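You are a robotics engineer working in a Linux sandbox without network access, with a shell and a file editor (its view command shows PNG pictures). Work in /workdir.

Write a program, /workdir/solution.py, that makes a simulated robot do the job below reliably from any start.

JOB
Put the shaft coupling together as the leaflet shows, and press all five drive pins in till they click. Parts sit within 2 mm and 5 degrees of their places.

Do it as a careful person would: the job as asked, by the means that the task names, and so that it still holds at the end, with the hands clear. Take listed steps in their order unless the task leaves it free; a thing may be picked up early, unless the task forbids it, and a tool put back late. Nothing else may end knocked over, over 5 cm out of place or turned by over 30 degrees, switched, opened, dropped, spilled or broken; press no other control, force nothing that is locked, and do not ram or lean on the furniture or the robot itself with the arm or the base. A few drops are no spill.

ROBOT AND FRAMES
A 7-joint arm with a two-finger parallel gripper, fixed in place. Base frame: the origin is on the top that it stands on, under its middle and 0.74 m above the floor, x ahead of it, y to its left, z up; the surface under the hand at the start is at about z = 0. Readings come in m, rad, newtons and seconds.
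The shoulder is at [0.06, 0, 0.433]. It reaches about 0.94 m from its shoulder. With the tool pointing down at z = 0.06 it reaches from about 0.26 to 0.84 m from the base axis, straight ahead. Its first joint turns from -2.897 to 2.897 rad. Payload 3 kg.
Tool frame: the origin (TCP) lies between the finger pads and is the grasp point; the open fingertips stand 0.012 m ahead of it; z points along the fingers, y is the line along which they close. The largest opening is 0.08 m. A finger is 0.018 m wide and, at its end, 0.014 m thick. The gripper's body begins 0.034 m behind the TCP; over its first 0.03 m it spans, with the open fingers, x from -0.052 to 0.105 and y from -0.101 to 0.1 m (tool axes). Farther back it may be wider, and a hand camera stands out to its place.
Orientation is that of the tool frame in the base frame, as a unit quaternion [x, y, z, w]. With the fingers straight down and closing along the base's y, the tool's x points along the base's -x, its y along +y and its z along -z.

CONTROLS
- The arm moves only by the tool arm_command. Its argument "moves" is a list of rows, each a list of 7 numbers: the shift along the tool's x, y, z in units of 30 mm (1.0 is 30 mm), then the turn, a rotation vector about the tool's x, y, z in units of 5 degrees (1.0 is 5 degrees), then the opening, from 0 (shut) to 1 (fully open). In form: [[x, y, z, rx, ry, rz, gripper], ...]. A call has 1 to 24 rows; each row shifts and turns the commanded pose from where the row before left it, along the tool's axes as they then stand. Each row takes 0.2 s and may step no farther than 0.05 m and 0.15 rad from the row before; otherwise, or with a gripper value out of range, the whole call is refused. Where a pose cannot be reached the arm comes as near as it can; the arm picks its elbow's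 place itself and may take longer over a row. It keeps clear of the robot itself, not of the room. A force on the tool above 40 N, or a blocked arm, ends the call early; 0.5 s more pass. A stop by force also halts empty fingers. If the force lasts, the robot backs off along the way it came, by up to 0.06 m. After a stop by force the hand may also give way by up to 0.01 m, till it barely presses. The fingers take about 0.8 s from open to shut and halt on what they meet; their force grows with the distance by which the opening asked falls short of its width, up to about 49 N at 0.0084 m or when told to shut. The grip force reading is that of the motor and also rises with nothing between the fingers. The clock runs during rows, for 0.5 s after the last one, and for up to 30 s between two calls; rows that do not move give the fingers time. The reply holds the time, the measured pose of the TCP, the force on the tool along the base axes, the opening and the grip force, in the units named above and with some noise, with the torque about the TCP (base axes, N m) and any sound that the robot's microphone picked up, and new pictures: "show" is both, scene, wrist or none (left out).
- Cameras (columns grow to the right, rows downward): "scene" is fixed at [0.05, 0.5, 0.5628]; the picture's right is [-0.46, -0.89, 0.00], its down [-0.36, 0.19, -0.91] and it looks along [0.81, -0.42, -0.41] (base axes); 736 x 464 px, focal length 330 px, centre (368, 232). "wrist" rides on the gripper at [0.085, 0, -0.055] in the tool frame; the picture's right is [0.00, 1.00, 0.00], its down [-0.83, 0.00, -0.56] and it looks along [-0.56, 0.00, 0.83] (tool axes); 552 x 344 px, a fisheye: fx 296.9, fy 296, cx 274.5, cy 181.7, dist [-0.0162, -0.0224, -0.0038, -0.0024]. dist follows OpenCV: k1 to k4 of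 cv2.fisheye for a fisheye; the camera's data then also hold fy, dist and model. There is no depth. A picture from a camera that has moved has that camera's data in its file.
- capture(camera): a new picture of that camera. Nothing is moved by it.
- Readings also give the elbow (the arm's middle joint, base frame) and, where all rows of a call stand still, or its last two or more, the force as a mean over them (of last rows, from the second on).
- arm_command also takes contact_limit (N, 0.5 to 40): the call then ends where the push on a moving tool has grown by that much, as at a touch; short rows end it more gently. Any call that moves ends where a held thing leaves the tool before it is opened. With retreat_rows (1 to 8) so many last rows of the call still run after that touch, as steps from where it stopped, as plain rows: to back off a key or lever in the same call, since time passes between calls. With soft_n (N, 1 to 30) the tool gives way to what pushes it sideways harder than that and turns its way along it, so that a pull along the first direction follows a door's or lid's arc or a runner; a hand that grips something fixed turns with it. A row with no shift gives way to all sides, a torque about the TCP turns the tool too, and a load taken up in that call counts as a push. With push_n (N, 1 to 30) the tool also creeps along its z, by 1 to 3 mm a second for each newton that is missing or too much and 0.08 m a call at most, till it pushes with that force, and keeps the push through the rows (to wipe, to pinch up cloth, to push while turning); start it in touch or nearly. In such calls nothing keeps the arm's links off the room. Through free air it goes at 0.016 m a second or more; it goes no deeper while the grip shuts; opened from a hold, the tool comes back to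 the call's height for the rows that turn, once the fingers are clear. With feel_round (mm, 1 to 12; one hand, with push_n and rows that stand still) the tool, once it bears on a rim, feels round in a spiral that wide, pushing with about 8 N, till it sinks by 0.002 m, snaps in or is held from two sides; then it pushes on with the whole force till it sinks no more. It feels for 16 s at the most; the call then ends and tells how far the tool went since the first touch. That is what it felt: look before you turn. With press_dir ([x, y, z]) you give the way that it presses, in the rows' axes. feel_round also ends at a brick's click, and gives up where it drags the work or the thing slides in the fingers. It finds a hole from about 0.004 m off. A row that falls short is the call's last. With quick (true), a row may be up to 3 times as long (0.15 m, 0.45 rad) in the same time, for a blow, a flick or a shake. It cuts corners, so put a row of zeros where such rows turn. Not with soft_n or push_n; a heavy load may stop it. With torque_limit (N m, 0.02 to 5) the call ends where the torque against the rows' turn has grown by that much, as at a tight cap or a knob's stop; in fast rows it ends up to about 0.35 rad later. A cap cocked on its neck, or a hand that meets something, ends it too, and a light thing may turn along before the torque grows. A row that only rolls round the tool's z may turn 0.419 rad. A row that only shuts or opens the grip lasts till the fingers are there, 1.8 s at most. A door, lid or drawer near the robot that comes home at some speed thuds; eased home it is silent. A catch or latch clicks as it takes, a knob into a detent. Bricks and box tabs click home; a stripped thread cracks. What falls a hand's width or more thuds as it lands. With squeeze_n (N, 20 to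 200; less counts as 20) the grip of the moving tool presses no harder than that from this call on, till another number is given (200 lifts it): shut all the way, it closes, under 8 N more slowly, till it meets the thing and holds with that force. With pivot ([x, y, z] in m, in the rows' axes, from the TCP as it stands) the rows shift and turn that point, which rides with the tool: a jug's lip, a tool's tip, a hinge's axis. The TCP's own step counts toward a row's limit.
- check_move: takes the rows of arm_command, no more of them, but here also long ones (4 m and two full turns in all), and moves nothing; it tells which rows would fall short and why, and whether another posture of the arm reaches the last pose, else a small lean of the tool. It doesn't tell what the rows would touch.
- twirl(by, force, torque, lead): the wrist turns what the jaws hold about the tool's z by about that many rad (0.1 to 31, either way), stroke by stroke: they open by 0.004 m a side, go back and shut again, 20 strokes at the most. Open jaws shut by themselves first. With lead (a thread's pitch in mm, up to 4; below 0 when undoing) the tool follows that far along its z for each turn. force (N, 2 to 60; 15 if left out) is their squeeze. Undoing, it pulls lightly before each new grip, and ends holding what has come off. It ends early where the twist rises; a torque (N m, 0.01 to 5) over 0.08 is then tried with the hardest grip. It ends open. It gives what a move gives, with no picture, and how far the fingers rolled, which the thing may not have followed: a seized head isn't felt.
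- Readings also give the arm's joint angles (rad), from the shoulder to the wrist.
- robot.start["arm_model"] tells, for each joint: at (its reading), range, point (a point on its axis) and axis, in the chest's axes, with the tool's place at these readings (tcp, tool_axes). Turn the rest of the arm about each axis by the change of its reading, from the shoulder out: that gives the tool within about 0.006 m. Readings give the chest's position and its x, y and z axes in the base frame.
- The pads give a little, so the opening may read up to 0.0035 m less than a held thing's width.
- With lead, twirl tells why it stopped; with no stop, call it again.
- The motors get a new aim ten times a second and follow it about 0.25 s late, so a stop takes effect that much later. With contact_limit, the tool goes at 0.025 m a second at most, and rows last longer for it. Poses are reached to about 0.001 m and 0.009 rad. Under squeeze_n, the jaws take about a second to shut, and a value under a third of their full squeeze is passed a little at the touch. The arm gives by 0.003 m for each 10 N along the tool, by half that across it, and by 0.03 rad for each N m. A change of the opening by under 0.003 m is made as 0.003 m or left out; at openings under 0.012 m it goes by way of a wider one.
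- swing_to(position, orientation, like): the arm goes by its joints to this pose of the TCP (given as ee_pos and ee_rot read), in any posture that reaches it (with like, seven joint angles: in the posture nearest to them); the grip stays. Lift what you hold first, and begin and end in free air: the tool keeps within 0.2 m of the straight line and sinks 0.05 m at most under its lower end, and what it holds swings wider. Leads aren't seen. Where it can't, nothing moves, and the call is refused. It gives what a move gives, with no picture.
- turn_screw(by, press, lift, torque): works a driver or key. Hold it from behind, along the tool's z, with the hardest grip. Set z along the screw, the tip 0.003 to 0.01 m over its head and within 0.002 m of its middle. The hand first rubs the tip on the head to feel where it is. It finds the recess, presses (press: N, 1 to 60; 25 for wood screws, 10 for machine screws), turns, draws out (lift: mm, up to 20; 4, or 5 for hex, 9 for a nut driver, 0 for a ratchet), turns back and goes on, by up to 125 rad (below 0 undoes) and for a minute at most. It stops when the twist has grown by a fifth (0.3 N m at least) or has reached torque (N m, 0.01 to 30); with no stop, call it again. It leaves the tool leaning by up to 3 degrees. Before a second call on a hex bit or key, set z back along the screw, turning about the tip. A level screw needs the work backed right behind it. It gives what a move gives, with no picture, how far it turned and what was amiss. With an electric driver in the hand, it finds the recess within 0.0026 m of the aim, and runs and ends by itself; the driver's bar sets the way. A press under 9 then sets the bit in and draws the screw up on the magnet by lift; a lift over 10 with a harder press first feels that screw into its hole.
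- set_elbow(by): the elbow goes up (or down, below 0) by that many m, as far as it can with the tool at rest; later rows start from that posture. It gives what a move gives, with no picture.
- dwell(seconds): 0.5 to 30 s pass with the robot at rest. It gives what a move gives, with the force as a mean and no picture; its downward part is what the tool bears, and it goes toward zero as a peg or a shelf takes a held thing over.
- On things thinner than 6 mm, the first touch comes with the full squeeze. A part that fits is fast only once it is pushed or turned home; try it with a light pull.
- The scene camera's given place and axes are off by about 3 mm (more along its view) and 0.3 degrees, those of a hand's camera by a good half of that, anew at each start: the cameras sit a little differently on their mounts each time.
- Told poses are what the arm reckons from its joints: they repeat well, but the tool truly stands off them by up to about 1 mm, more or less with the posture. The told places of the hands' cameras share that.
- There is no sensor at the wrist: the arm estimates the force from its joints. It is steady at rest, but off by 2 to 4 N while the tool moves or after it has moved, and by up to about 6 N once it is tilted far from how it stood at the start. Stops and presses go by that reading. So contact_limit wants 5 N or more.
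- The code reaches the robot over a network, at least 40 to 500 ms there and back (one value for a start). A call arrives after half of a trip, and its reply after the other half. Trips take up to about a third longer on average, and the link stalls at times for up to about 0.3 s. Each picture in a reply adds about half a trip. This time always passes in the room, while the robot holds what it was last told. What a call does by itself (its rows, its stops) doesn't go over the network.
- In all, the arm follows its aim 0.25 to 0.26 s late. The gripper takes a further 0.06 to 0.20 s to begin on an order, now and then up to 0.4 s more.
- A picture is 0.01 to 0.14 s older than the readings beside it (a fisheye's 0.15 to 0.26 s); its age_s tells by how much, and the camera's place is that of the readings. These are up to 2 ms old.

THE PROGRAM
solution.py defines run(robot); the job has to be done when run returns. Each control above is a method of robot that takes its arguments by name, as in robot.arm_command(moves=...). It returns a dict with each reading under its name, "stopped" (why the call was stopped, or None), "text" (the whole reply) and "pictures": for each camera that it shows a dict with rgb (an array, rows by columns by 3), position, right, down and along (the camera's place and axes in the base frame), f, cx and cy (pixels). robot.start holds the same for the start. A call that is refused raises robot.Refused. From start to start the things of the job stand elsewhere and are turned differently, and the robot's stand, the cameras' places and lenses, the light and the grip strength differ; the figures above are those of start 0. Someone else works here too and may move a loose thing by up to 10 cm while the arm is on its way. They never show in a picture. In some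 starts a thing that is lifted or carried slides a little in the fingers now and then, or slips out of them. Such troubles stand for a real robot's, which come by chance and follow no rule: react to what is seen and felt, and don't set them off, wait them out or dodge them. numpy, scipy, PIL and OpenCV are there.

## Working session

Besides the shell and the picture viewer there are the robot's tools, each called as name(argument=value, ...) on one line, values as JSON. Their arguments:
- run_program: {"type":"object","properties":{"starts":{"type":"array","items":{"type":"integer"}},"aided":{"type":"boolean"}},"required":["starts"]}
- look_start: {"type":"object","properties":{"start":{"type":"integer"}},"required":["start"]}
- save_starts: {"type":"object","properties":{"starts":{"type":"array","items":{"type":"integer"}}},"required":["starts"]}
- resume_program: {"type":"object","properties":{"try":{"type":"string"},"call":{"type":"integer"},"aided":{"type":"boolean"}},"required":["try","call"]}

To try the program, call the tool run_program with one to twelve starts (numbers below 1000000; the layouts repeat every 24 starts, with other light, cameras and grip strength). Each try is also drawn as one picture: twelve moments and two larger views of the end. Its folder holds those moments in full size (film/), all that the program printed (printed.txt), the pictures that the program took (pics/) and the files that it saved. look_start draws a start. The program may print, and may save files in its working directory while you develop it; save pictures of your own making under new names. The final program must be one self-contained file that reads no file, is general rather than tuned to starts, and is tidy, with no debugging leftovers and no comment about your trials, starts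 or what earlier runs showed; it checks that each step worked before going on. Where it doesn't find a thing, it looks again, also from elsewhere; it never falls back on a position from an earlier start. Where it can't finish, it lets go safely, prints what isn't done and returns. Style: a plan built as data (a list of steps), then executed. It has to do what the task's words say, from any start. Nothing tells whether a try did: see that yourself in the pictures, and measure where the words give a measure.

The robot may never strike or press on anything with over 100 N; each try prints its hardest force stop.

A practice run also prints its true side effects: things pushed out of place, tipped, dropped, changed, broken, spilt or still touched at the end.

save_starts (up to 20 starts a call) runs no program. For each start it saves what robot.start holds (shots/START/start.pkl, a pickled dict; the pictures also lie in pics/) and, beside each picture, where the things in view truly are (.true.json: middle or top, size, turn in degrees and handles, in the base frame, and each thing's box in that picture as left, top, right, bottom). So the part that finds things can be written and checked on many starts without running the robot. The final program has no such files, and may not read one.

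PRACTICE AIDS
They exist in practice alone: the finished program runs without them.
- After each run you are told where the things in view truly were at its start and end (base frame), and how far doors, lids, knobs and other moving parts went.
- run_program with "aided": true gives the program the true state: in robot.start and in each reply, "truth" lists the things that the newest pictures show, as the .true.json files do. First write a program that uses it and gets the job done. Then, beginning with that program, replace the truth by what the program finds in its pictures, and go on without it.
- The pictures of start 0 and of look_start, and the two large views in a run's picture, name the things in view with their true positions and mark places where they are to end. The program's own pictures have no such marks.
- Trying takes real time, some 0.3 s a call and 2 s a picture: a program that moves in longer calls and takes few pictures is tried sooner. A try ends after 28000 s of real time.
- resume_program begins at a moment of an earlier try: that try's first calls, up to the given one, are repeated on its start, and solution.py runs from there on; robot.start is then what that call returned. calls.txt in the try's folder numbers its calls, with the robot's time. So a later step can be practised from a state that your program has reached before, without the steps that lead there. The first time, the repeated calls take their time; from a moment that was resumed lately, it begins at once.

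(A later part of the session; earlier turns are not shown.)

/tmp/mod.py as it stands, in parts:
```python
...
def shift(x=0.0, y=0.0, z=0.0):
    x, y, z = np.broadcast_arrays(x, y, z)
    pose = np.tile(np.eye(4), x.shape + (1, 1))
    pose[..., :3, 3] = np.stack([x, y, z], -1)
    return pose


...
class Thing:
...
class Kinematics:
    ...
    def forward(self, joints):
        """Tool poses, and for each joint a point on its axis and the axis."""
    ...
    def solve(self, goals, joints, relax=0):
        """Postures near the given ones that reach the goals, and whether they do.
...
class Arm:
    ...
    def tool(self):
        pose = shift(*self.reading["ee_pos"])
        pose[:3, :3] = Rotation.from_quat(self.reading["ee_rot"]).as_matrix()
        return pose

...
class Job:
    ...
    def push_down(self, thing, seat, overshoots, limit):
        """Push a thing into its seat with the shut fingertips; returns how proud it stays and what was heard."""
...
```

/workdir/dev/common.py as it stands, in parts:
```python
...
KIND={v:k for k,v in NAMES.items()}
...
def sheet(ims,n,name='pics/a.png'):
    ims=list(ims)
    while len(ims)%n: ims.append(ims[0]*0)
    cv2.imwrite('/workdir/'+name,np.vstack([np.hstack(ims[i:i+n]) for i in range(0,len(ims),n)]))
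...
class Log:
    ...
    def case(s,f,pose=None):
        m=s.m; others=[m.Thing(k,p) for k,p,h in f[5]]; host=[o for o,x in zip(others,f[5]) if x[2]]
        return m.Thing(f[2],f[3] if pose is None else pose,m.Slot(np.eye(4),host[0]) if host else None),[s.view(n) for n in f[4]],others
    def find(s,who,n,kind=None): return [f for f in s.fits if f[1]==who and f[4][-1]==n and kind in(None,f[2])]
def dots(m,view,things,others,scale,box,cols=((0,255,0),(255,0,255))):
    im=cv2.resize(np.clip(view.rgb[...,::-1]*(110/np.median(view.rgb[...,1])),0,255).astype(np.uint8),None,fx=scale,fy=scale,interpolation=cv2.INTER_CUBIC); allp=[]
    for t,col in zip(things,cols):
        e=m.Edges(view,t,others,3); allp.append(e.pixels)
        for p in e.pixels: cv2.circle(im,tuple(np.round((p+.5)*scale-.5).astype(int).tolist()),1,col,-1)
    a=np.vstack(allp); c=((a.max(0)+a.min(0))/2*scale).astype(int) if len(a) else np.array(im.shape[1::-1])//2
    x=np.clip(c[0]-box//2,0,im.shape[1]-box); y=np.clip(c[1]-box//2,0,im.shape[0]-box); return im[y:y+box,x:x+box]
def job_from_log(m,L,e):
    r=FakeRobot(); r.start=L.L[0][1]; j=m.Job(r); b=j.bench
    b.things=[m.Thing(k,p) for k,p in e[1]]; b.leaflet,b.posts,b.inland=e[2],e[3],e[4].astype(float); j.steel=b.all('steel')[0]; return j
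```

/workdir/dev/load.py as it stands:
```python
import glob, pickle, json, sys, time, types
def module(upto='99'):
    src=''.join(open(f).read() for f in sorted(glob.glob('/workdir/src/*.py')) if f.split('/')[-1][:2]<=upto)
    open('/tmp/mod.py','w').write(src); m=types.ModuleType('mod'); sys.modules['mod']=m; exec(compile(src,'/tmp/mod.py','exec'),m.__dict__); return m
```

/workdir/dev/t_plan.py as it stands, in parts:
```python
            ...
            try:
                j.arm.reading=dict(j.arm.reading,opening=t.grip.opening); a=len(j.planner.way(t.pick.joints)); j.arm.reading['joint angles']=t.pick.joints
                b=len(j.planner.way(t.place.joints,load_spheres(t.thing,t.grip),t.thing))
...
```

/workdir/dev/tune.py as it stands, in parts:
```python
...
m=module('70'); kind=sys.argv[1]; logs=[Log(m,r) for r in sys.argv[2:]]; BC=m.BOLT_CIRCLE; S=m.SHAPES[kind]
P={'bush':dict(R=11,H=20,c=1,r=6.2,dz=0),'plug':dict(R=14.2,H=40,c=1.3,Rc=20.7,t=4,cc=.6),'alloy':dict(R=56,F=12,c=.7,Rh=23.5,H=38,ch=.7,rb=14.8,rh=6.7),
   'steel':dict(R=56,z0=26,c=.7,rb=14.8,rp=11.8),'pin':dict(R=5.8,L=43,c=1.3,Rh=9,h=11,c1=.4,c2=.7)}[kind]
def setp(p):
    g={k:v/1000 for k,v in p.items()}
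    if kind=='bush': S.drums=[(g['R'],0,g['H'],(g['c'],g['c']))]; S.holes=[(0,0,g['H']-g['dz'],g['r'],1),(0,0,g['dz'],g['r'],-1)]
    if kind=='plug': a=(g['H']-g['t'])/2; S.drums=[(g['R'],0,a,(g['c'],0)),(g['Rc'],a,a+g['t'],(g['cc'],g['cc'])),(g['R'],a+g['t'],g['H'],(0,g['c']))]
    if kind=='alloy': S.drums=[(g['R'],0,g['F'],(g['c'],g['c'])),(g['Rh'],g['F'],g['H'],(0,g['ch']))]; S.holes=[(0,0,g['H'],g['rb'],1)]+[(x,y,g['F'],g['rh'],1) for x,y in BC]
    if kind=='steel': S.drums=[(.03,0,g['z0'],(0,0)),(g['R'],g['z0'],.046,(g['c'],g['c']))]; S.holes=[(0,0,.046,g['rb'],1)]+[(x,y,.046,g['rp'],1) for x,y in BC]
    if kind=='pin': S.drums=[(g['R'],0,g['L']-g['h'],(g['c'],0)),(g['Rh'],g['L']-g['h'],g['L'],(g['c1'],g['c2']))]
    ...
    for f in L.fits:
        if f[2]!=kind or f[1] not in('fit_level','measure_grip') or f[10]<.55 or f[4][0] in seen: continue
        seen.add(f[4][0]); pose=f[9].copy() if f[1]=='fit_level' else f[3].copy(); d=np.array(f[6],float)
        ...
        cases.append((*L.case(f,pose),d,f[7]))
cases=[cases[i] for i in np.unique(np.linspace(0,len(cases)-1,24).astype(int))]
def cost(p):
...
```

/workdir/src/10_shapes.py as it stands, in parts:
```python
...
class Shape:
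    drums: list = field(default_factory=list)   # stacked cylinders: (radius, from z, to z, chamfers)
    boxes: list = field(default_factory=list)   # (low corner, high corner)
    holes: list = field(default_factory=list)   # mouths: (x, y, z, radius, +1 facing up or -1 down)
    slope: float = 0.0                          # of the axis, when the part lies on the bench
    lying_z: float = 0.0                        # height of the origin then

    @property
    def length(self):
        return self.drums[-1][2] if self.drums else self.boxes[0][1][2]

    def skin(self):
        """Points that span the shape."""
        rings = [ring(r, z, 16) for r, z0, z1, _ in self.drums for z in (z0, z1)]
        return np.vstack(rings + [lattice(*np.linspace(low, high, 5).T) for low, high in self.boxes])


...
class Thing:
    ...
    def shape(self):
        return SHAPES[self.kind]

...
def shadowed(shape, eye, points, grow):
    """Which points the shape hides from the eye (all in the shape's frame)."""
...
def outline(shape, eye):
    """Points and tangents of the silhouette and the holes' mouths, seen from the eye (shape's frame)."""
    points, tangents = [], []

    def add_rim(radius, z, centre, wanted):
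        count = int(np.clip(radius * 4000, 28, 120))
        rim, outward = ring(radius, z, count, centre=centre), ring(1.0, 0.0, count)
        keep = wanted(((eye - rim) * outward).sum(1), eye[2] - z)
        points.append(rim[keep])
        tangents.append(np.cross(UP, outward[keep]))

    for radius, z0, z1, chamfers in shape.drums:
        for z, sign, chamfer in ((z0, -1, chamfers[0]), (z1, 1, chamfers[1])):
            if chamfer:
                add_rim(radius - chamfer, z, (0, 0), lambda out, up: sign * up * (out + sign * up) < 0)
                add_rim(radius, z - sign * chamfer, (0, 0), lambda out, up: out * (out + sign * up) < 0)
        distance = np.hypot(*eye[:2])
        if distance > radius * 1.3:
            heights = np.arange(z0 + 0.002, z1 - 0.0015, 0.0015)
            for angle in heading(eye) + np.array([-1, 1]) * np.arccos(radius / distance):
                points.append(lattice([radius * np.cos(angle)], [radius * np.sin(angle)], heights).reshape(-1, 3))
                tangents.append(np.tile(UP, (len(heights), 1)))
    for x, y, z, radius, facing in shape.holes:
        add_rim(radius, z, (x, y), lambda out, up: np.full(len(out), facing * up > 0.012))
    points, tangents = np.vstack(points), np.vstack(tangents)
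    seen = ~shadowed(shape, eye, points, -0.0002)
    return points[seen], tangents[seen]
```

```bash
cd /workdir; cat > dev/t_grip.py <<'E'
from common import *
m=module('70'); DEG=m.DEG
for r in sys.argv[1:]:
    L=Log(m,r); seen=set(); print(r)
    for f in L.fits:
        if f[1]!='measure_grip' or f[4][0] in seen: continue
        seen.add(f[4][0]); t,v,o=L.case(f); ax=f[7]; tw=2*DEG*(t.kind=='alloy'); out=f'{t.kind:5} v{f[4][0]:<3}'
        x=min((x for x in v[0].truth if KIND.get(x['name'][:5])==t.kind),key=lambda x:np.linalg.norm(t.middle-x['centre']))
        F=lambda a:'('+' '.join(f'{x:4.1f}' for x in a)+')'
        out+=' true'+F((x['centre']-t.middle)@ax*1000)
        for d,s in [([0.0007, 0.0004, 0.001, 0, 0.7 * DEG, tw],None),([0.004, 0.0004, 0.004, 0, 5 * DEG, tw],[0.008, 0, 0.008, 0, 15 * DEG, tw])]:
            pose,sup=m.fit(t,v,[],d,ax,search=s); rv=m.Rotation.from_matrix(pose[:3,:3]@t.pose[:3,:3].T).as_rotvec()@ax/DEG
            out+=f' | {sup:.2f} {F((m.Thing(t.kind,pose).middle-t.middle)@ax*1000)} {rv[1]:.0f}'
        print(out)
E
cd dev; OMP_NUM_THREADS=1 python t_grip.py 010_start40 010_start39 010_start38
```

```text
010_start40
bush  v21  true(-0.1  0.2 -0.3) | 0.79 (-0.1 -0.6  0.3) -0 | 0.89 ( 1.8 -0.5 -1.7) -3
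bush  v24  true(-0.5  0.1 -0.4) | 0.78 (-0.5 -0.6 -0.6) -0 | 0.95 ( 1.0 -0.5 -2.2) -3
bush  v27  true(-0.9  0.4  2.0) | 0.79 ( 0.3 -0.8  1.1) -0 | 0.82 ( 1.7 -0.7 -0.5) -3
bush  v30  true( 0.4  0.3  1.0) | 0.76 ( 0.3 -0.5  0.3) -0 | 0.98 ( 3.3 -0.6 -1.8) -5
bush  v33  true( 1.2  0.5  1.1) | 0.61 ( 0.7 -0.4  0.8) -0 | 0.93 ( 4.1 -0.3 -2.0) -3
plug  v45  true(-0.0  0.3 -0.6) | 0.85 (-0.6 -0.3 -0.5) -0 | 0.91 ( 1.0 -0.4 -2.6) -7
alloy v49  true( 2.0 -0.2  1.2) | 0.89 ( 1.1  0.3  1.5) 0 | 0.90 ( 1.1  0.3  1.5) 0
pin   v52  true( 0.9 -0.1 -0.4) | 0.95 (-0.5  0.3 -0.9) -0 | 0.91 (-0.4  0.3 -1.1) -1
pin   v54  true(-0.6  0.4  0.8) | 0.89 (-0.1 -0.9 -0.4) -0 | 0.91 ( 0.3 -0.9 -0.8) -0
pin   v59  true( 1.3 -0.4  1.4) | 0.95 ( 0.9 -0.3  0.3) 0 | 0.90 ( 1.9 -0.3 -0.5) -2
pin   v82  true( 0.1 -0.1 -0.1) | 0.94 (-0.6  0.2 -0.7) -0 | 0.94 (-0.7  0.2 -0.6) -1
pin   v89  true( 0.3  0.2 -0.1) | 0.92 (-0.1  0.6 -0.7) 0 | 0.92 ( 0.0  0.6 -0.8) 0
pin   v95  true( 0.5  0.3  1.4) | 0.91 (-0.4  0.5  1.0) -0 | 0.87 (-0.9  0.5  1.6) -2
010_start39
bush  v12  true(-0.1  0.3  0.6) | 0.77 (-0.3  0.1 -0.3) -0 | 0.86 ( 1.9  0.1 -2.6) -3
bush  v15  true(-0.3 -0.0 -0.4) | 0.76 (-0.3  0.2 -0.2) -0 | 0.86 ( 2.1  0.2 -2.6) -4
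bush  v18  true( 0.2  0.8 -0.1) | 0.69 (-0.1  0.2 -0.7) 0 | 0.95 ( 3.0  0.3 -3.2) -4
bush  v21  true( 0.7 -0.2  0.1) | 0.58 ( 0.3  0.1  0.1) -0 | 0.98 ( 3.6  0.2 -2.5) -4
bush  v24  true(-0.1 -0.2  0.5) | 0.68 ( 0.3 -0.1 -0.0) -0 | 0.96 ( 3.0  0.0 -2.3) -3
plug  v27  true( 1.3  0.2  0.2) | 0.84 ( 0.7 -0.0 -0.3) -0 | 0.83 ( 1.1  0.0 -0.6) -1
alloy v31  true( 0.1  0.2  0.3) | 0.85 (-0.4  0.4 -0.1) -1 | 0.86 (-0.3  0.4 -0.1) -1
pin   v35  true( 0.5  0.1  2.8) | 0.77 ( 0.0 -0.0  1.1) -0 | 0.87 (-0.6 -0.1  2.0) -2
pin   v37  true(-0.4  0.4  1.3) | 0.88 ( 0.1  0.6  0.3) -0 | 0.60 ( 5.3 -0.2 -0.9) 6
010_start38
bush  v12  true(-0.1 -0.1  0.1) | 0.97 (-0.8  0.6 -0.3) 0 | 0.98 (-1.4  0.6  0.3) 1
bush  v15  true( 0.3 -0.1  0.3) | 0.92 (-0.5  0.8 -0.1) 0 | 0.95 (-0.9  0.8  0.3) 2
bush  v18  true( 0.1  0.4 -0.0) | 0.79 (-0.3  0.9 -0.4) -0 | 0.83 ( 1.6  0.8 -2.4) -2
bush  v21  true( 0.7  0.1 -0.3) | 0.72 ( 0.3  0.4  0.4) -0 | 0.90 ( 2.8  0.4 -2.1) -3
bush  v25  true( 1.2  0.4  0.1) | 0.71 ( 0.7  0.5  0.6) -0 | 0.96 ( 3.5  0.5 -1.7) -3
bush  v26  true(-2.4 -0.7  1.8) | 0.93 (-0.0  0.1 -0.1) -0 | 0.93 ( 0.3  0.2 -0.4) -1
plug  v29  true(-0.1 -0.2  0.2) | 0.86 ( 0.2  0.4 -0.8) -0 | 0.98 (-3.0  0.3  0.3) -4
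alloy v33  true( 0.5  0.2 -0.0) | 0.90 (-0.1  0.5 -0.2) 0 | 0.89 (-0.0  0.5 -0.3) 0
pin   v36  true( 0.5 -0.5  0.7) | 0.86 (-0.0 -0.5  0.4) -0 | 0.85 (-0.1 -0.5  0.5) -0
pin   v38  true(-1.7 -0.3  0.9) | 0.80 (-0.5  0.3 -0.2) -0 | 0.90 (-0.7  0.2 -0.3) -2
```

```bash
cd /workdir; cat > dev/x.py <<'E'
from common import *
m=module('70'); DEG=m.DEG; ims=[]
for r,ns in (('010_start39',(12,21)),('010_start38',(12,25,29)),('010_start40',(33,))):
    L=Log(m,r)
    for n in ns:
        f=L.find('measure_grip',n); t,v,o=L.case(f[0],f[0][9]); t2=m.Thing(t.kind,f[1][9])
        ims.append(dots(m,v[0],[t,t2],[],5 if t.kind=='bush' else 3,500)); print(L.pics[n][4])
sheet(ims,3)
E
cd dev; OMP_NUM_THREADS=1 python x.py
```

```text
0.0208
0.0205
0.0208
0.0203
0.0273
0.0205
```

View /workdir/pics/a.png

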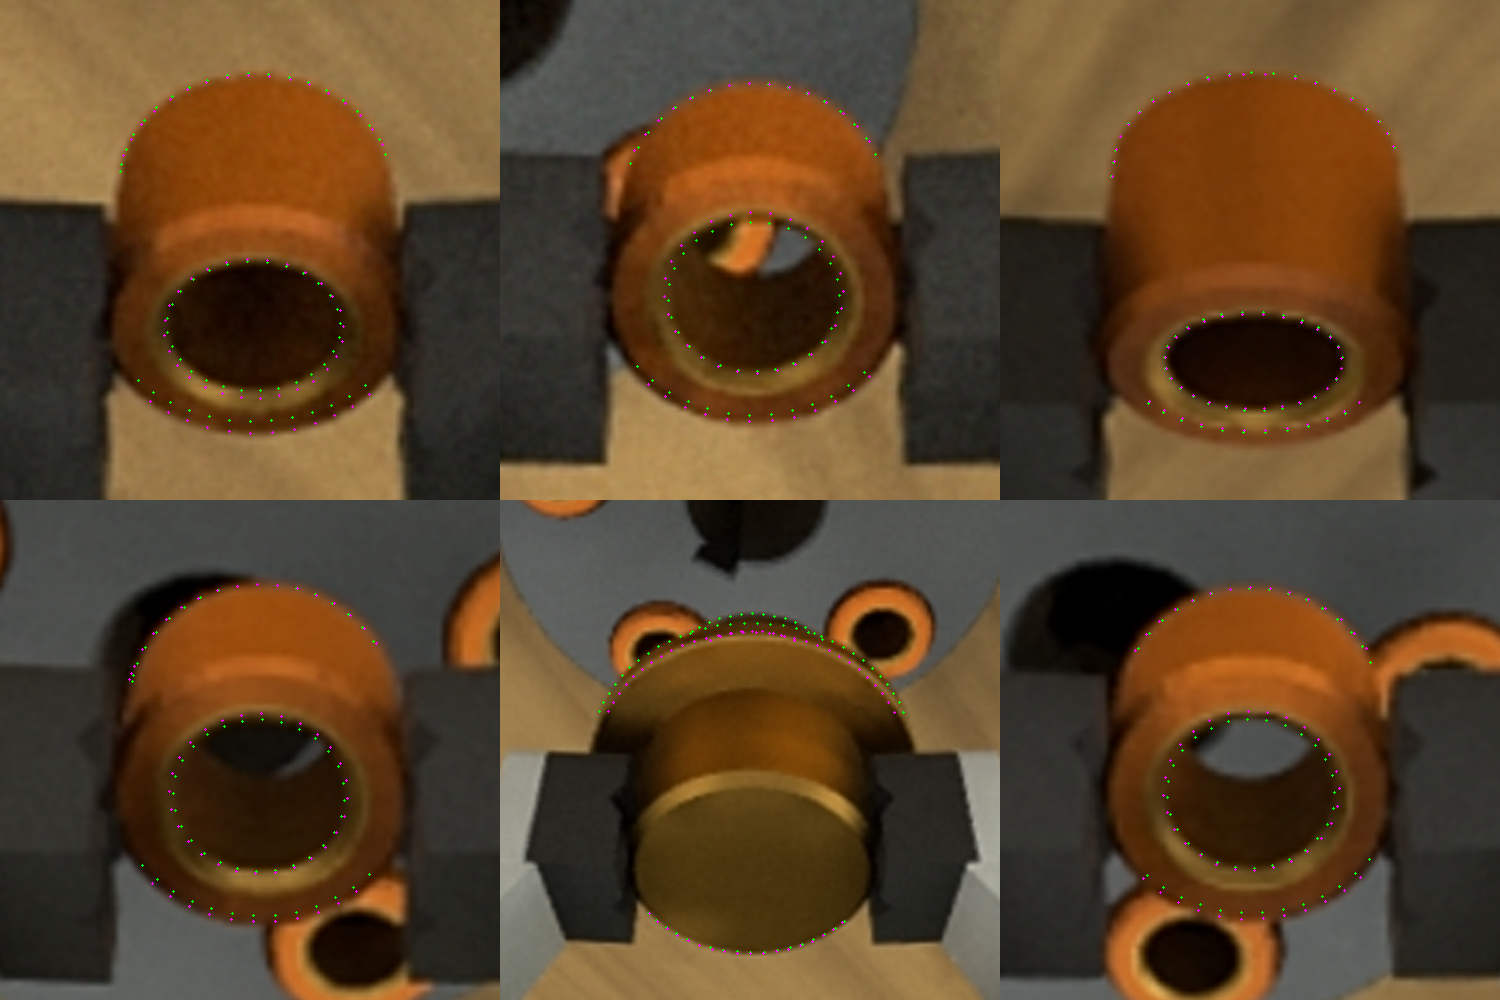

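```bash
cd /workdir; python dev/summ.py 010 36 40 41 | cut -c1-190 | grep -v measure_grip; grep -B4 "isn't between" runs/010_start36/trace.txt | cut -c1-200
```

```text
010_start36  b b b ## b b b g a p! p! p! p>B43? p>B43? p>B43 p! p>B12? p>B43 p! [716] END cpu 110 real 1224
     [151] !! SETBACK in pick the bush isn't between the fingers
     [543] fit_level pin v55 sup 0.51 d [1.05 2.04 0.06] r [-0. 0. -6.33] TRUE-ERR [-2.4 -2.23 -0.14] 
010_start40  b ## b.. b b.. b b g g a p p! p>B43 p! p>B18 p p p! p>B43? p>B43? p>B43 p! p>B43 p? p! [1064] END cpu 166 real 1807
     [94] arm_command STOP stopped in row 4: the held thing left the tool [] F [1.1, -0.3, -0.3] at [553.5 93.6 82.5]
     [94] !! SETBACK in pick the arm was stopped: stopped in row 4: the held thing left the tool; the commanded pose is now the measured one
     [350] swing_to STOP the held thing left the tool [] F [1.1, 0.2, 0.8] at [589.4 82. 113.5]
     [700] swing_to STOP the held thing left the tool [] F [0.9, -0.6, 0.1] at [485.7 271.6 95.4]
     [892] fit_level pin v85 sup 0.46 d [-2.01 0.69 -0.07] r [-0. 0. 3.35] TRUE-ERR [ 1.16 -2.34 -0.26] 
     [985] fit_level steel v92 sup 0.00 d [0. 0. 0.] r [0. 0. 0.] TRUE-ERR [-0.53 -0.35 -0.11] yaw -0.0 
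010_start41  b b b b b? b g a p>B12 p p! p>B12 p? p.! p>B18 p~! p>B18 p...! p>B12 p p! [1122] END cpu 138 real 1942
     [306] fit_level alloy v30 sup 0.17 d [ 2.12 -3.57 -0.08] r [-0. -0. -2.75] TRUE-ERR [ 64.74 -10.23 -0.08] yaw -107.2 
     [420] swing posture [-0.07 0.5 0. 2.78 0. -0.13 -2.74] -> [-0.07 0.5 -0.05 2.77 -0.18 -0.13 -2.6 ]
[133]   insert True way 9.4 off [0.72 0.59 0.28] F [-0.1, 3.2, 1.3]
[138]   fit_seated bush v16 sup 1.00 d [-0.15 -0.15  0.7 ] r [ 1.19 -0.84  0.  ] TRUE-ERR [-0.11 -0.25  0.68] 
[138] PLAN w22 bush at [438.81 545.08   9.95] -> steel2 cost 1.0 (0.0,0.8) tilts -0,0 q [ 0.96  0.89  0.    1.67 -0.    0.57  1.23] [ 1.22  0.53  0.    2.25 -0.    0.36  1.28] 4.2s
[145]   fit_level bush v17 sup 0.85 d [-1.17  0.07  0.01] r [-0. -0.  0.] TRUE-ERR [ 0.6  -1.56 -0.19] 
[151] !! SETBACK in pick the bush isn't between the fingers
```

```bash
cd /workdir; cat > dev/x.py <<'E'
from common import *
m=module('70'); DEG=m.DEG; ims=[]
for r,ns in (('010_start36',(17,54,55,56)),('010_start40',(84,85))):
    L=Log(m,r)
    for n in ns:
        f=L.find('fit_level',n); t,v,o=L.case(f[0],f[0][9]); t2=m.Thing(t.kind,f[0][3])
        ims.append(dots(m,v[0],[t,t2],o,3,500)); print(n,f[0][2],f[0][10],L.pics[n][4])
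sheet(ims,3)
E
cd dev; OMP_NUM_THREADS=1 python x.py; grep -E " (14[3-9]|15[0-5])\.[0-9] s" ../runs/010_start36/calls.txt;  sed -n '/^\[52[0-9]\]/,/^\[57/p' ../runs/010_start36/trace.txt | cut -c1-150
```

```text
17 bush 0.8494623655913979 0.0317
54 pin 0.8709677419354839 0.0525
55 pin 0.5142857142857142 0.0525
56 pin 0.8924731182795699 0.0525
84 alloy 0.9111969111969112 0.0
85 pin 0.4567901234567901 0.0525
64 144.6 s swing_to
65 145.4 s arm_command
66 147.8 s arm_command
67 148.9 s arm_command
68 149.7 s arm_command
69 151.3 s arm_command
70 152.8 s arm_command
71 154.2 s arm_command
72 155.8 s arm_command
[523]     arm_command   ['heard: snap'] F [-0.3, -3.5, 8.8] at [298.1 447.7  86.5]
[526]   push 0.8 True
[526] PLAN w43 pin at [471.56 164.28   7.8 ] -> bench cost 1.2 (0.5,0.0) tilts 7,7 q [0.37 0.57 0.01 2.39 0.05 0.3  0.11] [-0.15  0.52 -0.02  2.53 -0.
[533]   fit_level pin v54 sup 0.87 d [-1.08 -0.42 -0.09] r [-0.   -0.    7.21] TRUE-ERR [ 0.96 -0.39 -0.29] 
[533]   fit_level block v54 sup 0.99 d [1.86 1.46 0.05] r [ 0.    0.   -0.13] TRUE-ERR [ 0.72 -0.62  0.05] 
[533]   pick False 0.0525
[533] PLAN w43 pin at [378.34 121.92   7.8 ] -> bench cost 3.0 (1.0,0.1) tilts 7,7 q [ 0.22  0.54 -0.02  2.49 -2.34  0.03 -0.59] [-0.11  0.53 -0.05  2
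[543]   fit_level pin v55 sup 0.51 d [1.05 2.04 0.06] r [-0.    0.   -6.33] TRUE-ERR [-2.4  -2.23 -0.14] 
[543]   fit_level block v55 sup 1.00 d [-1.35 -0.16  0.09] r [ 0.   -0.   -0.07] TRUE-ERR [-0.62 -0.78  0.14] 
[543]   pick False 0.0525
[543] PLAN w43 pin at [472.96 165.61   7.71] -> bench cost 1.6 (0.4,0.0) tilts 7,8 q [0.38 0.58 0.   2.36 0.01 0.33 0.01] [ 1.5   0.53 -0.01  2.51 -0.
[552]   fit_level pin v56 sup 0.89 d [-0.95 -1.33 -0.03] r [-0.   -0.    6.49] TRUE-ERR [ 1.06 -0.07 -0.22] 
[552]   fit_level block v56 sup 1.00 d [1.54 0.45 0.01] r [0. 0. 0.] TRUE-ERR [ 0.92 -0.33  0.16] 
[560]   pick True 0.0424
[572] PLAN w18 pin at [ 94.86 398.48   7.8 ] -> alloy0 cost 1.0 (0.3,0.1) tilts 45,-39 q [ 1.76  0.64  0.06  2.35 -1.21  0.86 -0.19] [ 0.96  0.87 -0.0
```

View /workdir/pics/a.png

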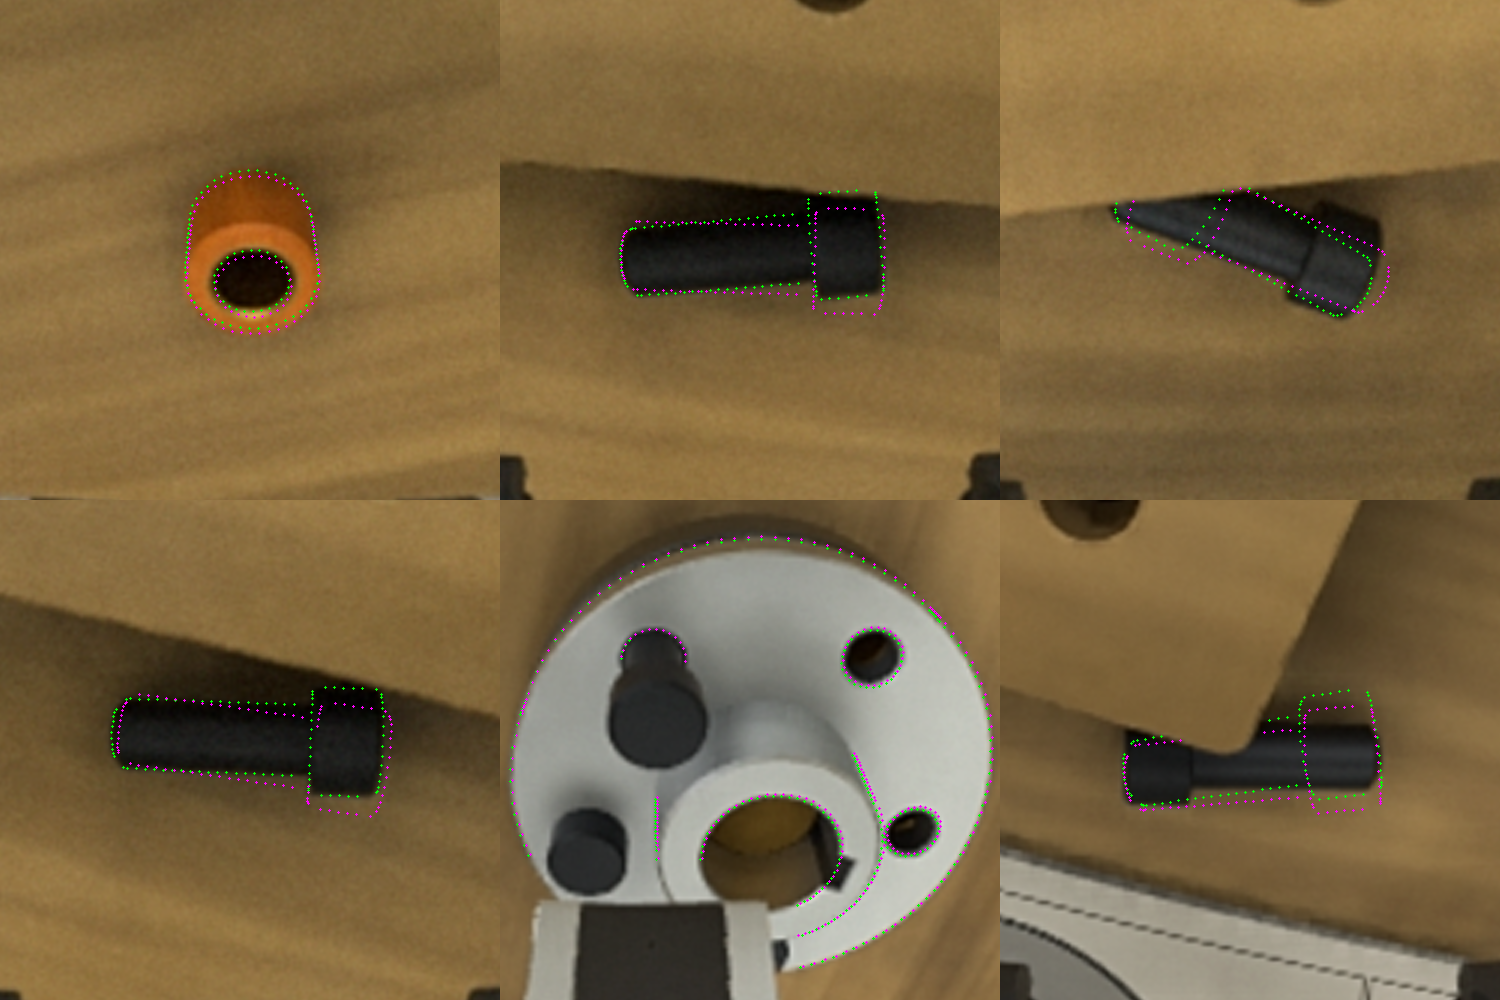

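```bash
cd /workdir; cat > dev/x.py <<'E'
from common import *
m=module('70')
for r in ('010_start36','010_start40','010_start41'):
    L=Log(m,r); last={}
    for n,e in L.pics.items():
        for x in e[2]['truth']:
            k=KIND.get(x['name'][:5]); c=np.array(x['centre'])
            if k in('steel','block','leaflet'):
                if k in last and np.linalg.norm(last[k]-c)>.004: print(r,n,k,last[k],'->',c*1000)
                last[k]=c*1
    if r.endswith('36'):
        for n in (17,18,19,20,21,22): print(n,[x['centre'] for x in L.pics[n][2]['truth'] if x['name'][:3]=='buf' and x['centre'][2]<.02])
E
cd dev; OMP_NUM_THREADS=1 python x.py; sed -n 1,14p ../runs/010_start40/trace.txt | cut -c1-170
```

```text
17 [[0.343, 0.696, 0.01], [0.214, 0.743, 0.01], [0.438, 0.546, 0.01]]
18 [[0.343, 0.696, 0.01], [0.214, 0.743, 0.01], [0.516, 0.58, 0.01]]
19 [[0.343, 0.696, 0.01], [0.214, 0.743, 0.01], [0.516, 0.58, 0.01]]
20 [[0.343, 0.696, 0.01], [0.214, 0.743, 0.01], [0.516, 0.58, 0.01]]
21 [[0.343, 0.696, 0.01], [0.214, 0.743, 0.01], [0.516, 0.58, 0.01]]
22 [[0.343, 0.696, 0.01], [0.214, 0.743, 0.01], [0.516, 0.58, 0.01]]
010_start40 11 steel [0.43 0.06 0.02] -> [375.  91.  23.]
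[32] map 14s steel(0.432,0.059) alloy(0.265,-0.112) block(0.383,-0.241) plug(0.646,0.050) bush(0.457,-0.072) bush(0.689,0.266) bush(0.573,0.327) bush(0.789,0.155) bush(0.
[60]   fit_level steel v8 sup 0.88 d [ 1.73  0.11 -2.31] r [-0.   -0.   -1.01] TRUE-ERR [-0.11 -0.82 -2.31] yaw 72.1 
[60]   fit_level steel v8 sup 0.92 d [ 0.29  0.05 -0.89] r [-0. -0.  0.] TRUE-ERR [ 0.18 -0.77 -3.2 ] yaw 72.1 
[60]   fit_level steel v9 sup 0.97 d [-3.01 -0.81 -0.34] r [-0.    0.    0.12] TRUE-ERR [-3.12 -1.63 -2.65] yaw 72.2 
[60]   fit_level steel v10 sup 0.93 d [-1.02  1.36 -0.7 ] r [ 0.    0.   -0.02] TRUE-ERR [-1.12  0.54 -3.01] yaw 72.1 
[60]   study_steel steel v10 sup 0.94 d [ 0.66  0.18 -0.  ] r [ 0.   -0.    0.03] TRUE-ERR [-0.6  -0.99 -0.  ] yaw 72.2 mount [ 1.07 -0.02 -3.87] [0.   0.32 0.01]
[60] map 13s steel(0.433,0.060) alloy(0.264,-0.114) block(0.382,-0.241) plug(0.646,0.047) bush(0.456,-0.074) bush(0.690,0.266) bush(0.573,0.326) bush(0.552,0.091) bush(0.
[60] PLAN w22 bush at [551.96  91.2    9.8 ] -> steel1 cost 1.1 (0.0,1.0) tilts 0,0 q [ 0.17  0.61  0.01  2.31 -0.03  0.22 -3.2 ] [ 0.18  0.35 -0.    2.63  0.    0.16 -3.
[85]   fit_level bush v11 sup 0.81 d [ 0.97  0.55 -0.04] r [-0.  0.  0.] TRUE-ERR [-0.3  -0.72 -0.24] 
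[94]     arm_command STOP stopped in row 4: the held thing left the tool [] F [1.1, -0.3, -0.3] at [553.5  93.6  82.5]
[94] !! SETBACK in pick the arm was stopped: stopped in row 4: the held thing left the tool; the commanded pose is now the measured one
[99]    vias 1 0.7s
[133] map 11s steel(0.375,0.089) alloy(0.264,-0.115) block(0.382,-0.241) plug(0.647,0.048) bush(0.457,-0.073) bush(0.573,0.327) bush(0.790,0.153) bush(0.690,0.267) bush(0
[148]   fit_level steel v19 sup 0.92 d [ 0.25  0.36 -0.2 ] r [-0.   -0.   -0.71] TRUE-ERR [ 0.36 -1.32 -0.2 ] yaw 0.4 
```

```bash
cd /workdir; cat > dev/x.py <<'E'
from common import *
m=module('70')
for r,k in (('010_start40','steel'),('010_start41','alloy'),('010_start36','bush')):
    L=Log(m,r); last=None
    for n,e in L.pics.items():
        c=[(x['centre'],x['yaw']) for x in e[2]['truth'] if KIND.get(x['name'][:5])==k and (k!='bush' or (x['centre'][0]>.4 and n in(17,18)))]
        if c and c!=last and n<40: print(r,n,c); last=c
E
cd dev; OMP_NUM_THREADS=1 python x.py; sed -n '/^\[28[0-9]\]/,/^\[40/p' ../runs/010_start41/trace.txt | cut -c1-150 | head -30
```

```text
010_start40 1 [([0.434, 0.06, 0.023], -49.0)]
010_start40 11 [([0.375, 0.091, 0.023], -49.0)]
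010_start40 22 [([0.375, 0.091, 0.023], -48.0)]
010_start40 25 [([0.375, 0.091, 0.023], -49.0)]
010_start40 28 [([0.375, 0.091, 0.023], -48.0)]
010_start41 1 [([0.246, 0.131, 0.019], 99.0)]
010_start41 30 [([0.184, 0.135, 0.019], 99.0)]
010_start36 17 [([0.438, 0.546, 0.01], 29.0)]
010_start36 18 [([0.516, 0.58, 0.01], 35.0)]
[281]   pick True 0.0272
[285]   measure_grip plug v28 sup 0.80 d [ 0.15 -0.07 -0.15] r [ 0.   -0.17  0.  ] TRUE-ERR [0.42 0.29 0.54] 
[285]   measure_grip plug v28 sup 0.91 d [-2.02 -0.12  1.21] r [0.   3.89 0.  ] TRUE-ERR [ 1.81  1.34 -1.34] 
[285]   fit_level steel v28 sup 0.86 d [-0.4  -0.35 -0.08] r [-0.   -0.   -0.41] TRUE-ERR [ 0.14 -0.12 -0.19] yaw -0.7 
[294]   insert True way 18.0 off [0.35 0.23 0.33] F [0.2, -0.6, -1.6]
[300]   fit_seated plug v29 sup 0.98 d [0.44 0.26 0.28] r [ 0.61 -1.   -0.  ] TRUE-ERR [0.58 0.13 0.09] 
[306]   fit_level alloy v30 sup 0.17 d [ 2.12 -3.57 -0.08] r [-0.   -0.   -2.75] TRUE-ERR [ 64.74 -10.23  -0.08] yaw -107.2 
[308]    vias 1 0.3s
[346] map 12s steel(0.399,0.382) alloy(0.187,0.133) block(0.429,0.158) pinL(0.389,-0.018) pinL(0.336,0.009) pinL(0.314,0.247) pinL(0.505,0.002) pinL(0
[364]   fit_level steel v38 sup 0.90 d [0.45 1.37 0.23] r [-0.    0.   -0.25] TRUE-ERR [ 0.05 -0.18  0.04] yaw -0.0 
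[368]   fit_level alloy v39 sup 0.89 d [-2.29  1.36 -0.17] r [0.   0.   0.29] TRUE-ERR [ 0.34 -0.55 -0.17] yaw -72.6 
[368] PLAN w46 alloy at [184.34 134.45  18.83] -> steel0 cost 3.5 (2.0,0.4) tilts 45,45 q [ 0.58  0.47 -0.    2.71  0.45  0.75 -0.03] [ 0.7   0.42 -0.
[373]   fit_level alloy v40 sup 0.87 d [ 0.8  -2.02 -0.26] r [0.   0.   0.12] TRUE-ERR [ 0.83 -0.3  -0.26] yaw -0.5 
[383]   pick True 0.0456
[383]    vias 1 0.5s
[391]   measure_grip alloy v41 sup 0.87 d [-0.94 -0.52 -0.91] r [-0.   -0.1   0.16] TRUE-ERR [-0.45 -1.27 -0.28] yaw -0.0 
[391]   measure_grip alloy v41 sup 0.87 d [-1.   -0.53 -0.88] r [-0.   -0.07  0.16] TRUE-ERR [-0.45 -1.28 -0.34] yaw -0.0 
[391]   fit_level steel v41 sup 0.95 d [ 0.05 -0.93  0.16] r [ 0.    0.   -0.74] TRUE-ERR [ 0.11 -1.11  0.2 ] yaw -0.8 
[401]   insert True way 18.0 off [ 0.09  0.48 -0.78] F [-1.0, -2.2, -1.6]
```

```bash
cd /workdir; grep -h -B3 "no way there" runs/010_start4[01]/trace.txt | cut -c1-215; grep -n -i "refus" runs/010_start41/calls.txt | head -3;  grep -E " (72[5-9]|73[0-5])\.[0-9] s" runs/010_start41/calls.txt
```

```text
[723]   insert True way 10.0 off [0.05 0.02 0.13] F [-1.1, -2.0, -1.4]
[729]   fit_seated pin v59 sup 0.88 d [ 0.01 -0.3  -0.15] r [ 0.25  0.51 -0.  ] TRUE-ERR [-0.52  0.17  0.8 ] 
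[731]    vias 1 0.5s
[731] !! SETBACK in push_down swing_to was refused: it found no way there; nothing moved
349 726.1 s arm_command
350 727.8 s arm_command
351 728.9 s arm_command
352 731.0 s arm_command
353 734.3 s arm_command
```

```bash
cd /workdir; grep PLAN runs/010_start41/trace.txt | sed -n '/^\[\(69\|70\|71\)/p' | cut -c1-250; cat > dev/x.py <<'E'
from common import *
m=module('70'); DEG=m.DEG; L=Log(m,'010_start41')
j=job_from_log(m,L,[e for e in L.L if e[0]=='map'][2]); b=j.bench; P=j.planner
f=L.find('fit_seated',59)[0]; t,v,o=L.case(f); b.things=o+[t]; tool=v[0].tool
import re
line=[l for l in open('../runs/010_start41/trace.txt') if 'PLAN' in l and int(l[1:l.index(']')])<723][-1]
q=np.array(re.findall(r'\[([^\]]*)\]',line)[-1].split(),float); q=P.kinematics.solve(tool[None],q[None])[0][0]
j.arm.reading=dict(j.arm.reading); j.arm.reading['joint angles']=q; j.arm.reading['opening']=0.; j.arm.jaws=0
def travel(end):
    print('from',q,tool[:3,3])
    for via in P.way(end): print('via',via,P.kinematics.forward(via[None])[0][0][:3,3])
    raise SystemExit
j.travel=travel
j.push_down(t,m.shift(z=-.0215)@t.pose,(),1)
E
cd dev; OMP_NUM_THREADS=1 python x.py
```

```text
from [ 2.27  0.91 -0.99  2.39  0.17  0.34  1.65] [0.33 0.41 0.15]
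via [ 2.55  0.63 -1.37  2.45 -0.12  0.57  1.69] [0.33 0.41 0.28]
via [ 0.92  0.39 -0.    2.37  0.    0.38  1.45] [0.36 0.4  0.16]
```

```bash
cd /workdir; python - <<'E'
import re
p='src/10_shapes.py'; s=open(p).read()
s=s.replace("""    slope: float = 0.0                          # of the axis""","""    sink: float = 0.0                           # how far below its mouth a hole's edge shows
    slope: float = 0.0                          # of the axis""")
s=s.replace("""    for x, y, z, radius, facing in shape.holes:
        add_rim(radius, z, (x, y), lambda out, up: np.full(len(out), facing * up > 0.012))
    points, tangents = np.vstack(points), np.vstack(tangents)
    seen = ~shadowed(shape, eye, points, -0.0002)
""","""    outer = sum(map(len, points))
    for x, y, z, radius, facing in shape.holes:
        add_rim(radius, z, (x, y), lambda out, up: np.full(len(out), facing * up > 0.012))
    points, tangents = np.vstack(points), np.vstack(tangents)
    seen = ~shadowed(shape, eye, points, -0.0002)
    points[outer:, 2] -= np.copysign(shape.sink, eye[2])
""")
s=s.replace("""    points, tangents = [], []

    def add_rim""","""    points, tangents = [], []

    def add_rim""")
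open(p,'w').write(s)
p='dev/tune.py'; s=open(p).read()
s=s.replace("'bush':dict(R=11,H=20,c=1,r=6.2,dz=0)","'bush':dict(R=10.9,H=20,c=1.5,r=6.1,dz=.8)").replace("S.holes=[(0,0,g['H']-g['dz'],g['r'],1),(0,0,g['dz'],g['r'],-1)]","S.holes=[(0,0,g['H'],g['r'],1),(0,0,0,g['r'],-1)]")
s=s.replace("'plug':dict(R=14.2,H=40,c=1.3,Rc=20.7,t=4,cc=.6)","'plug':dict(R=14,H=40,c=1.3,Rc=20.8,t=4,cc=.3)").replace("dict(R=56,F=12,c=.7,Rh=23.5,H=38,ch=.7,rb=14.8,rh=6.7)","dict(R=55.9,F=12,c=.7,Rh=23.1,H=38,ch=.7,rb=14.2,rh=6.7,dz=0)").replace("dict(R=56,z0=26,c=.7,rb=14.8,rp=11.8)","dict(R=55.9,z0=26.5,c=.3,rb=14.2,rp=11.25,dz=0)")
s=s.replace("    if kind=='bush': S.drums","    S.sink=g.get('dz',0)\n    if kind=='bush': S.drums").replace("linspace(0,len(cases)-1,24)","linspace(0,len(cases)-1,36)").replace("f[10]<.55","f[10]<.55 or (f[1]=='measure_grip' and f[8] is not None)")
open(p,'w').write(s)
E
cd dev; export OMP_NUM_THREADS=1; R="010_start36 010_start37 010_start38 010_start39 010_start40 010_start41"; (python tune.py bush $R; python tune.py plug $R; python tune.py pin $R) & (python tune.py alloy $R; python tune.py steel $R); wait
```

```text
bush 36 -0.733
bush -0.808 {'R': 10.9, 'H': 20.3, 'c': 1.3, 'r': 6.1, 'dz': 1.2}
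plug 13 -0.709
plug -0.715 {'R': 14, 'H': 40.2, 'c': 1.3, 'Rc': 20.8, 't': 4, 'cc': 0.3}
pin 36 -0.776
pin -0.826 {'R': 5.8, 'L': 43, 'c': 1.7, 'Rh': 8.6, 'h': 11, 'c1': 0.4, 'c2': 0.7}
alloy 36 -0.733
alloy -0.771 {'R': 55.9, 'F': 12, 'c': 0.7, 'Rh': 23.1, 'H': 38.4, 'ch': 0.7, 'rb': 14.1, 'rh': 6.1, 'dz': 0.4}
steel 36 -0.75
steel -0.787 {'R': 56.0, 'z0': 26.5, 'c': 0.3, 'rb': 14.2, 'rp': 11.45, 'dz': 0.8}
```

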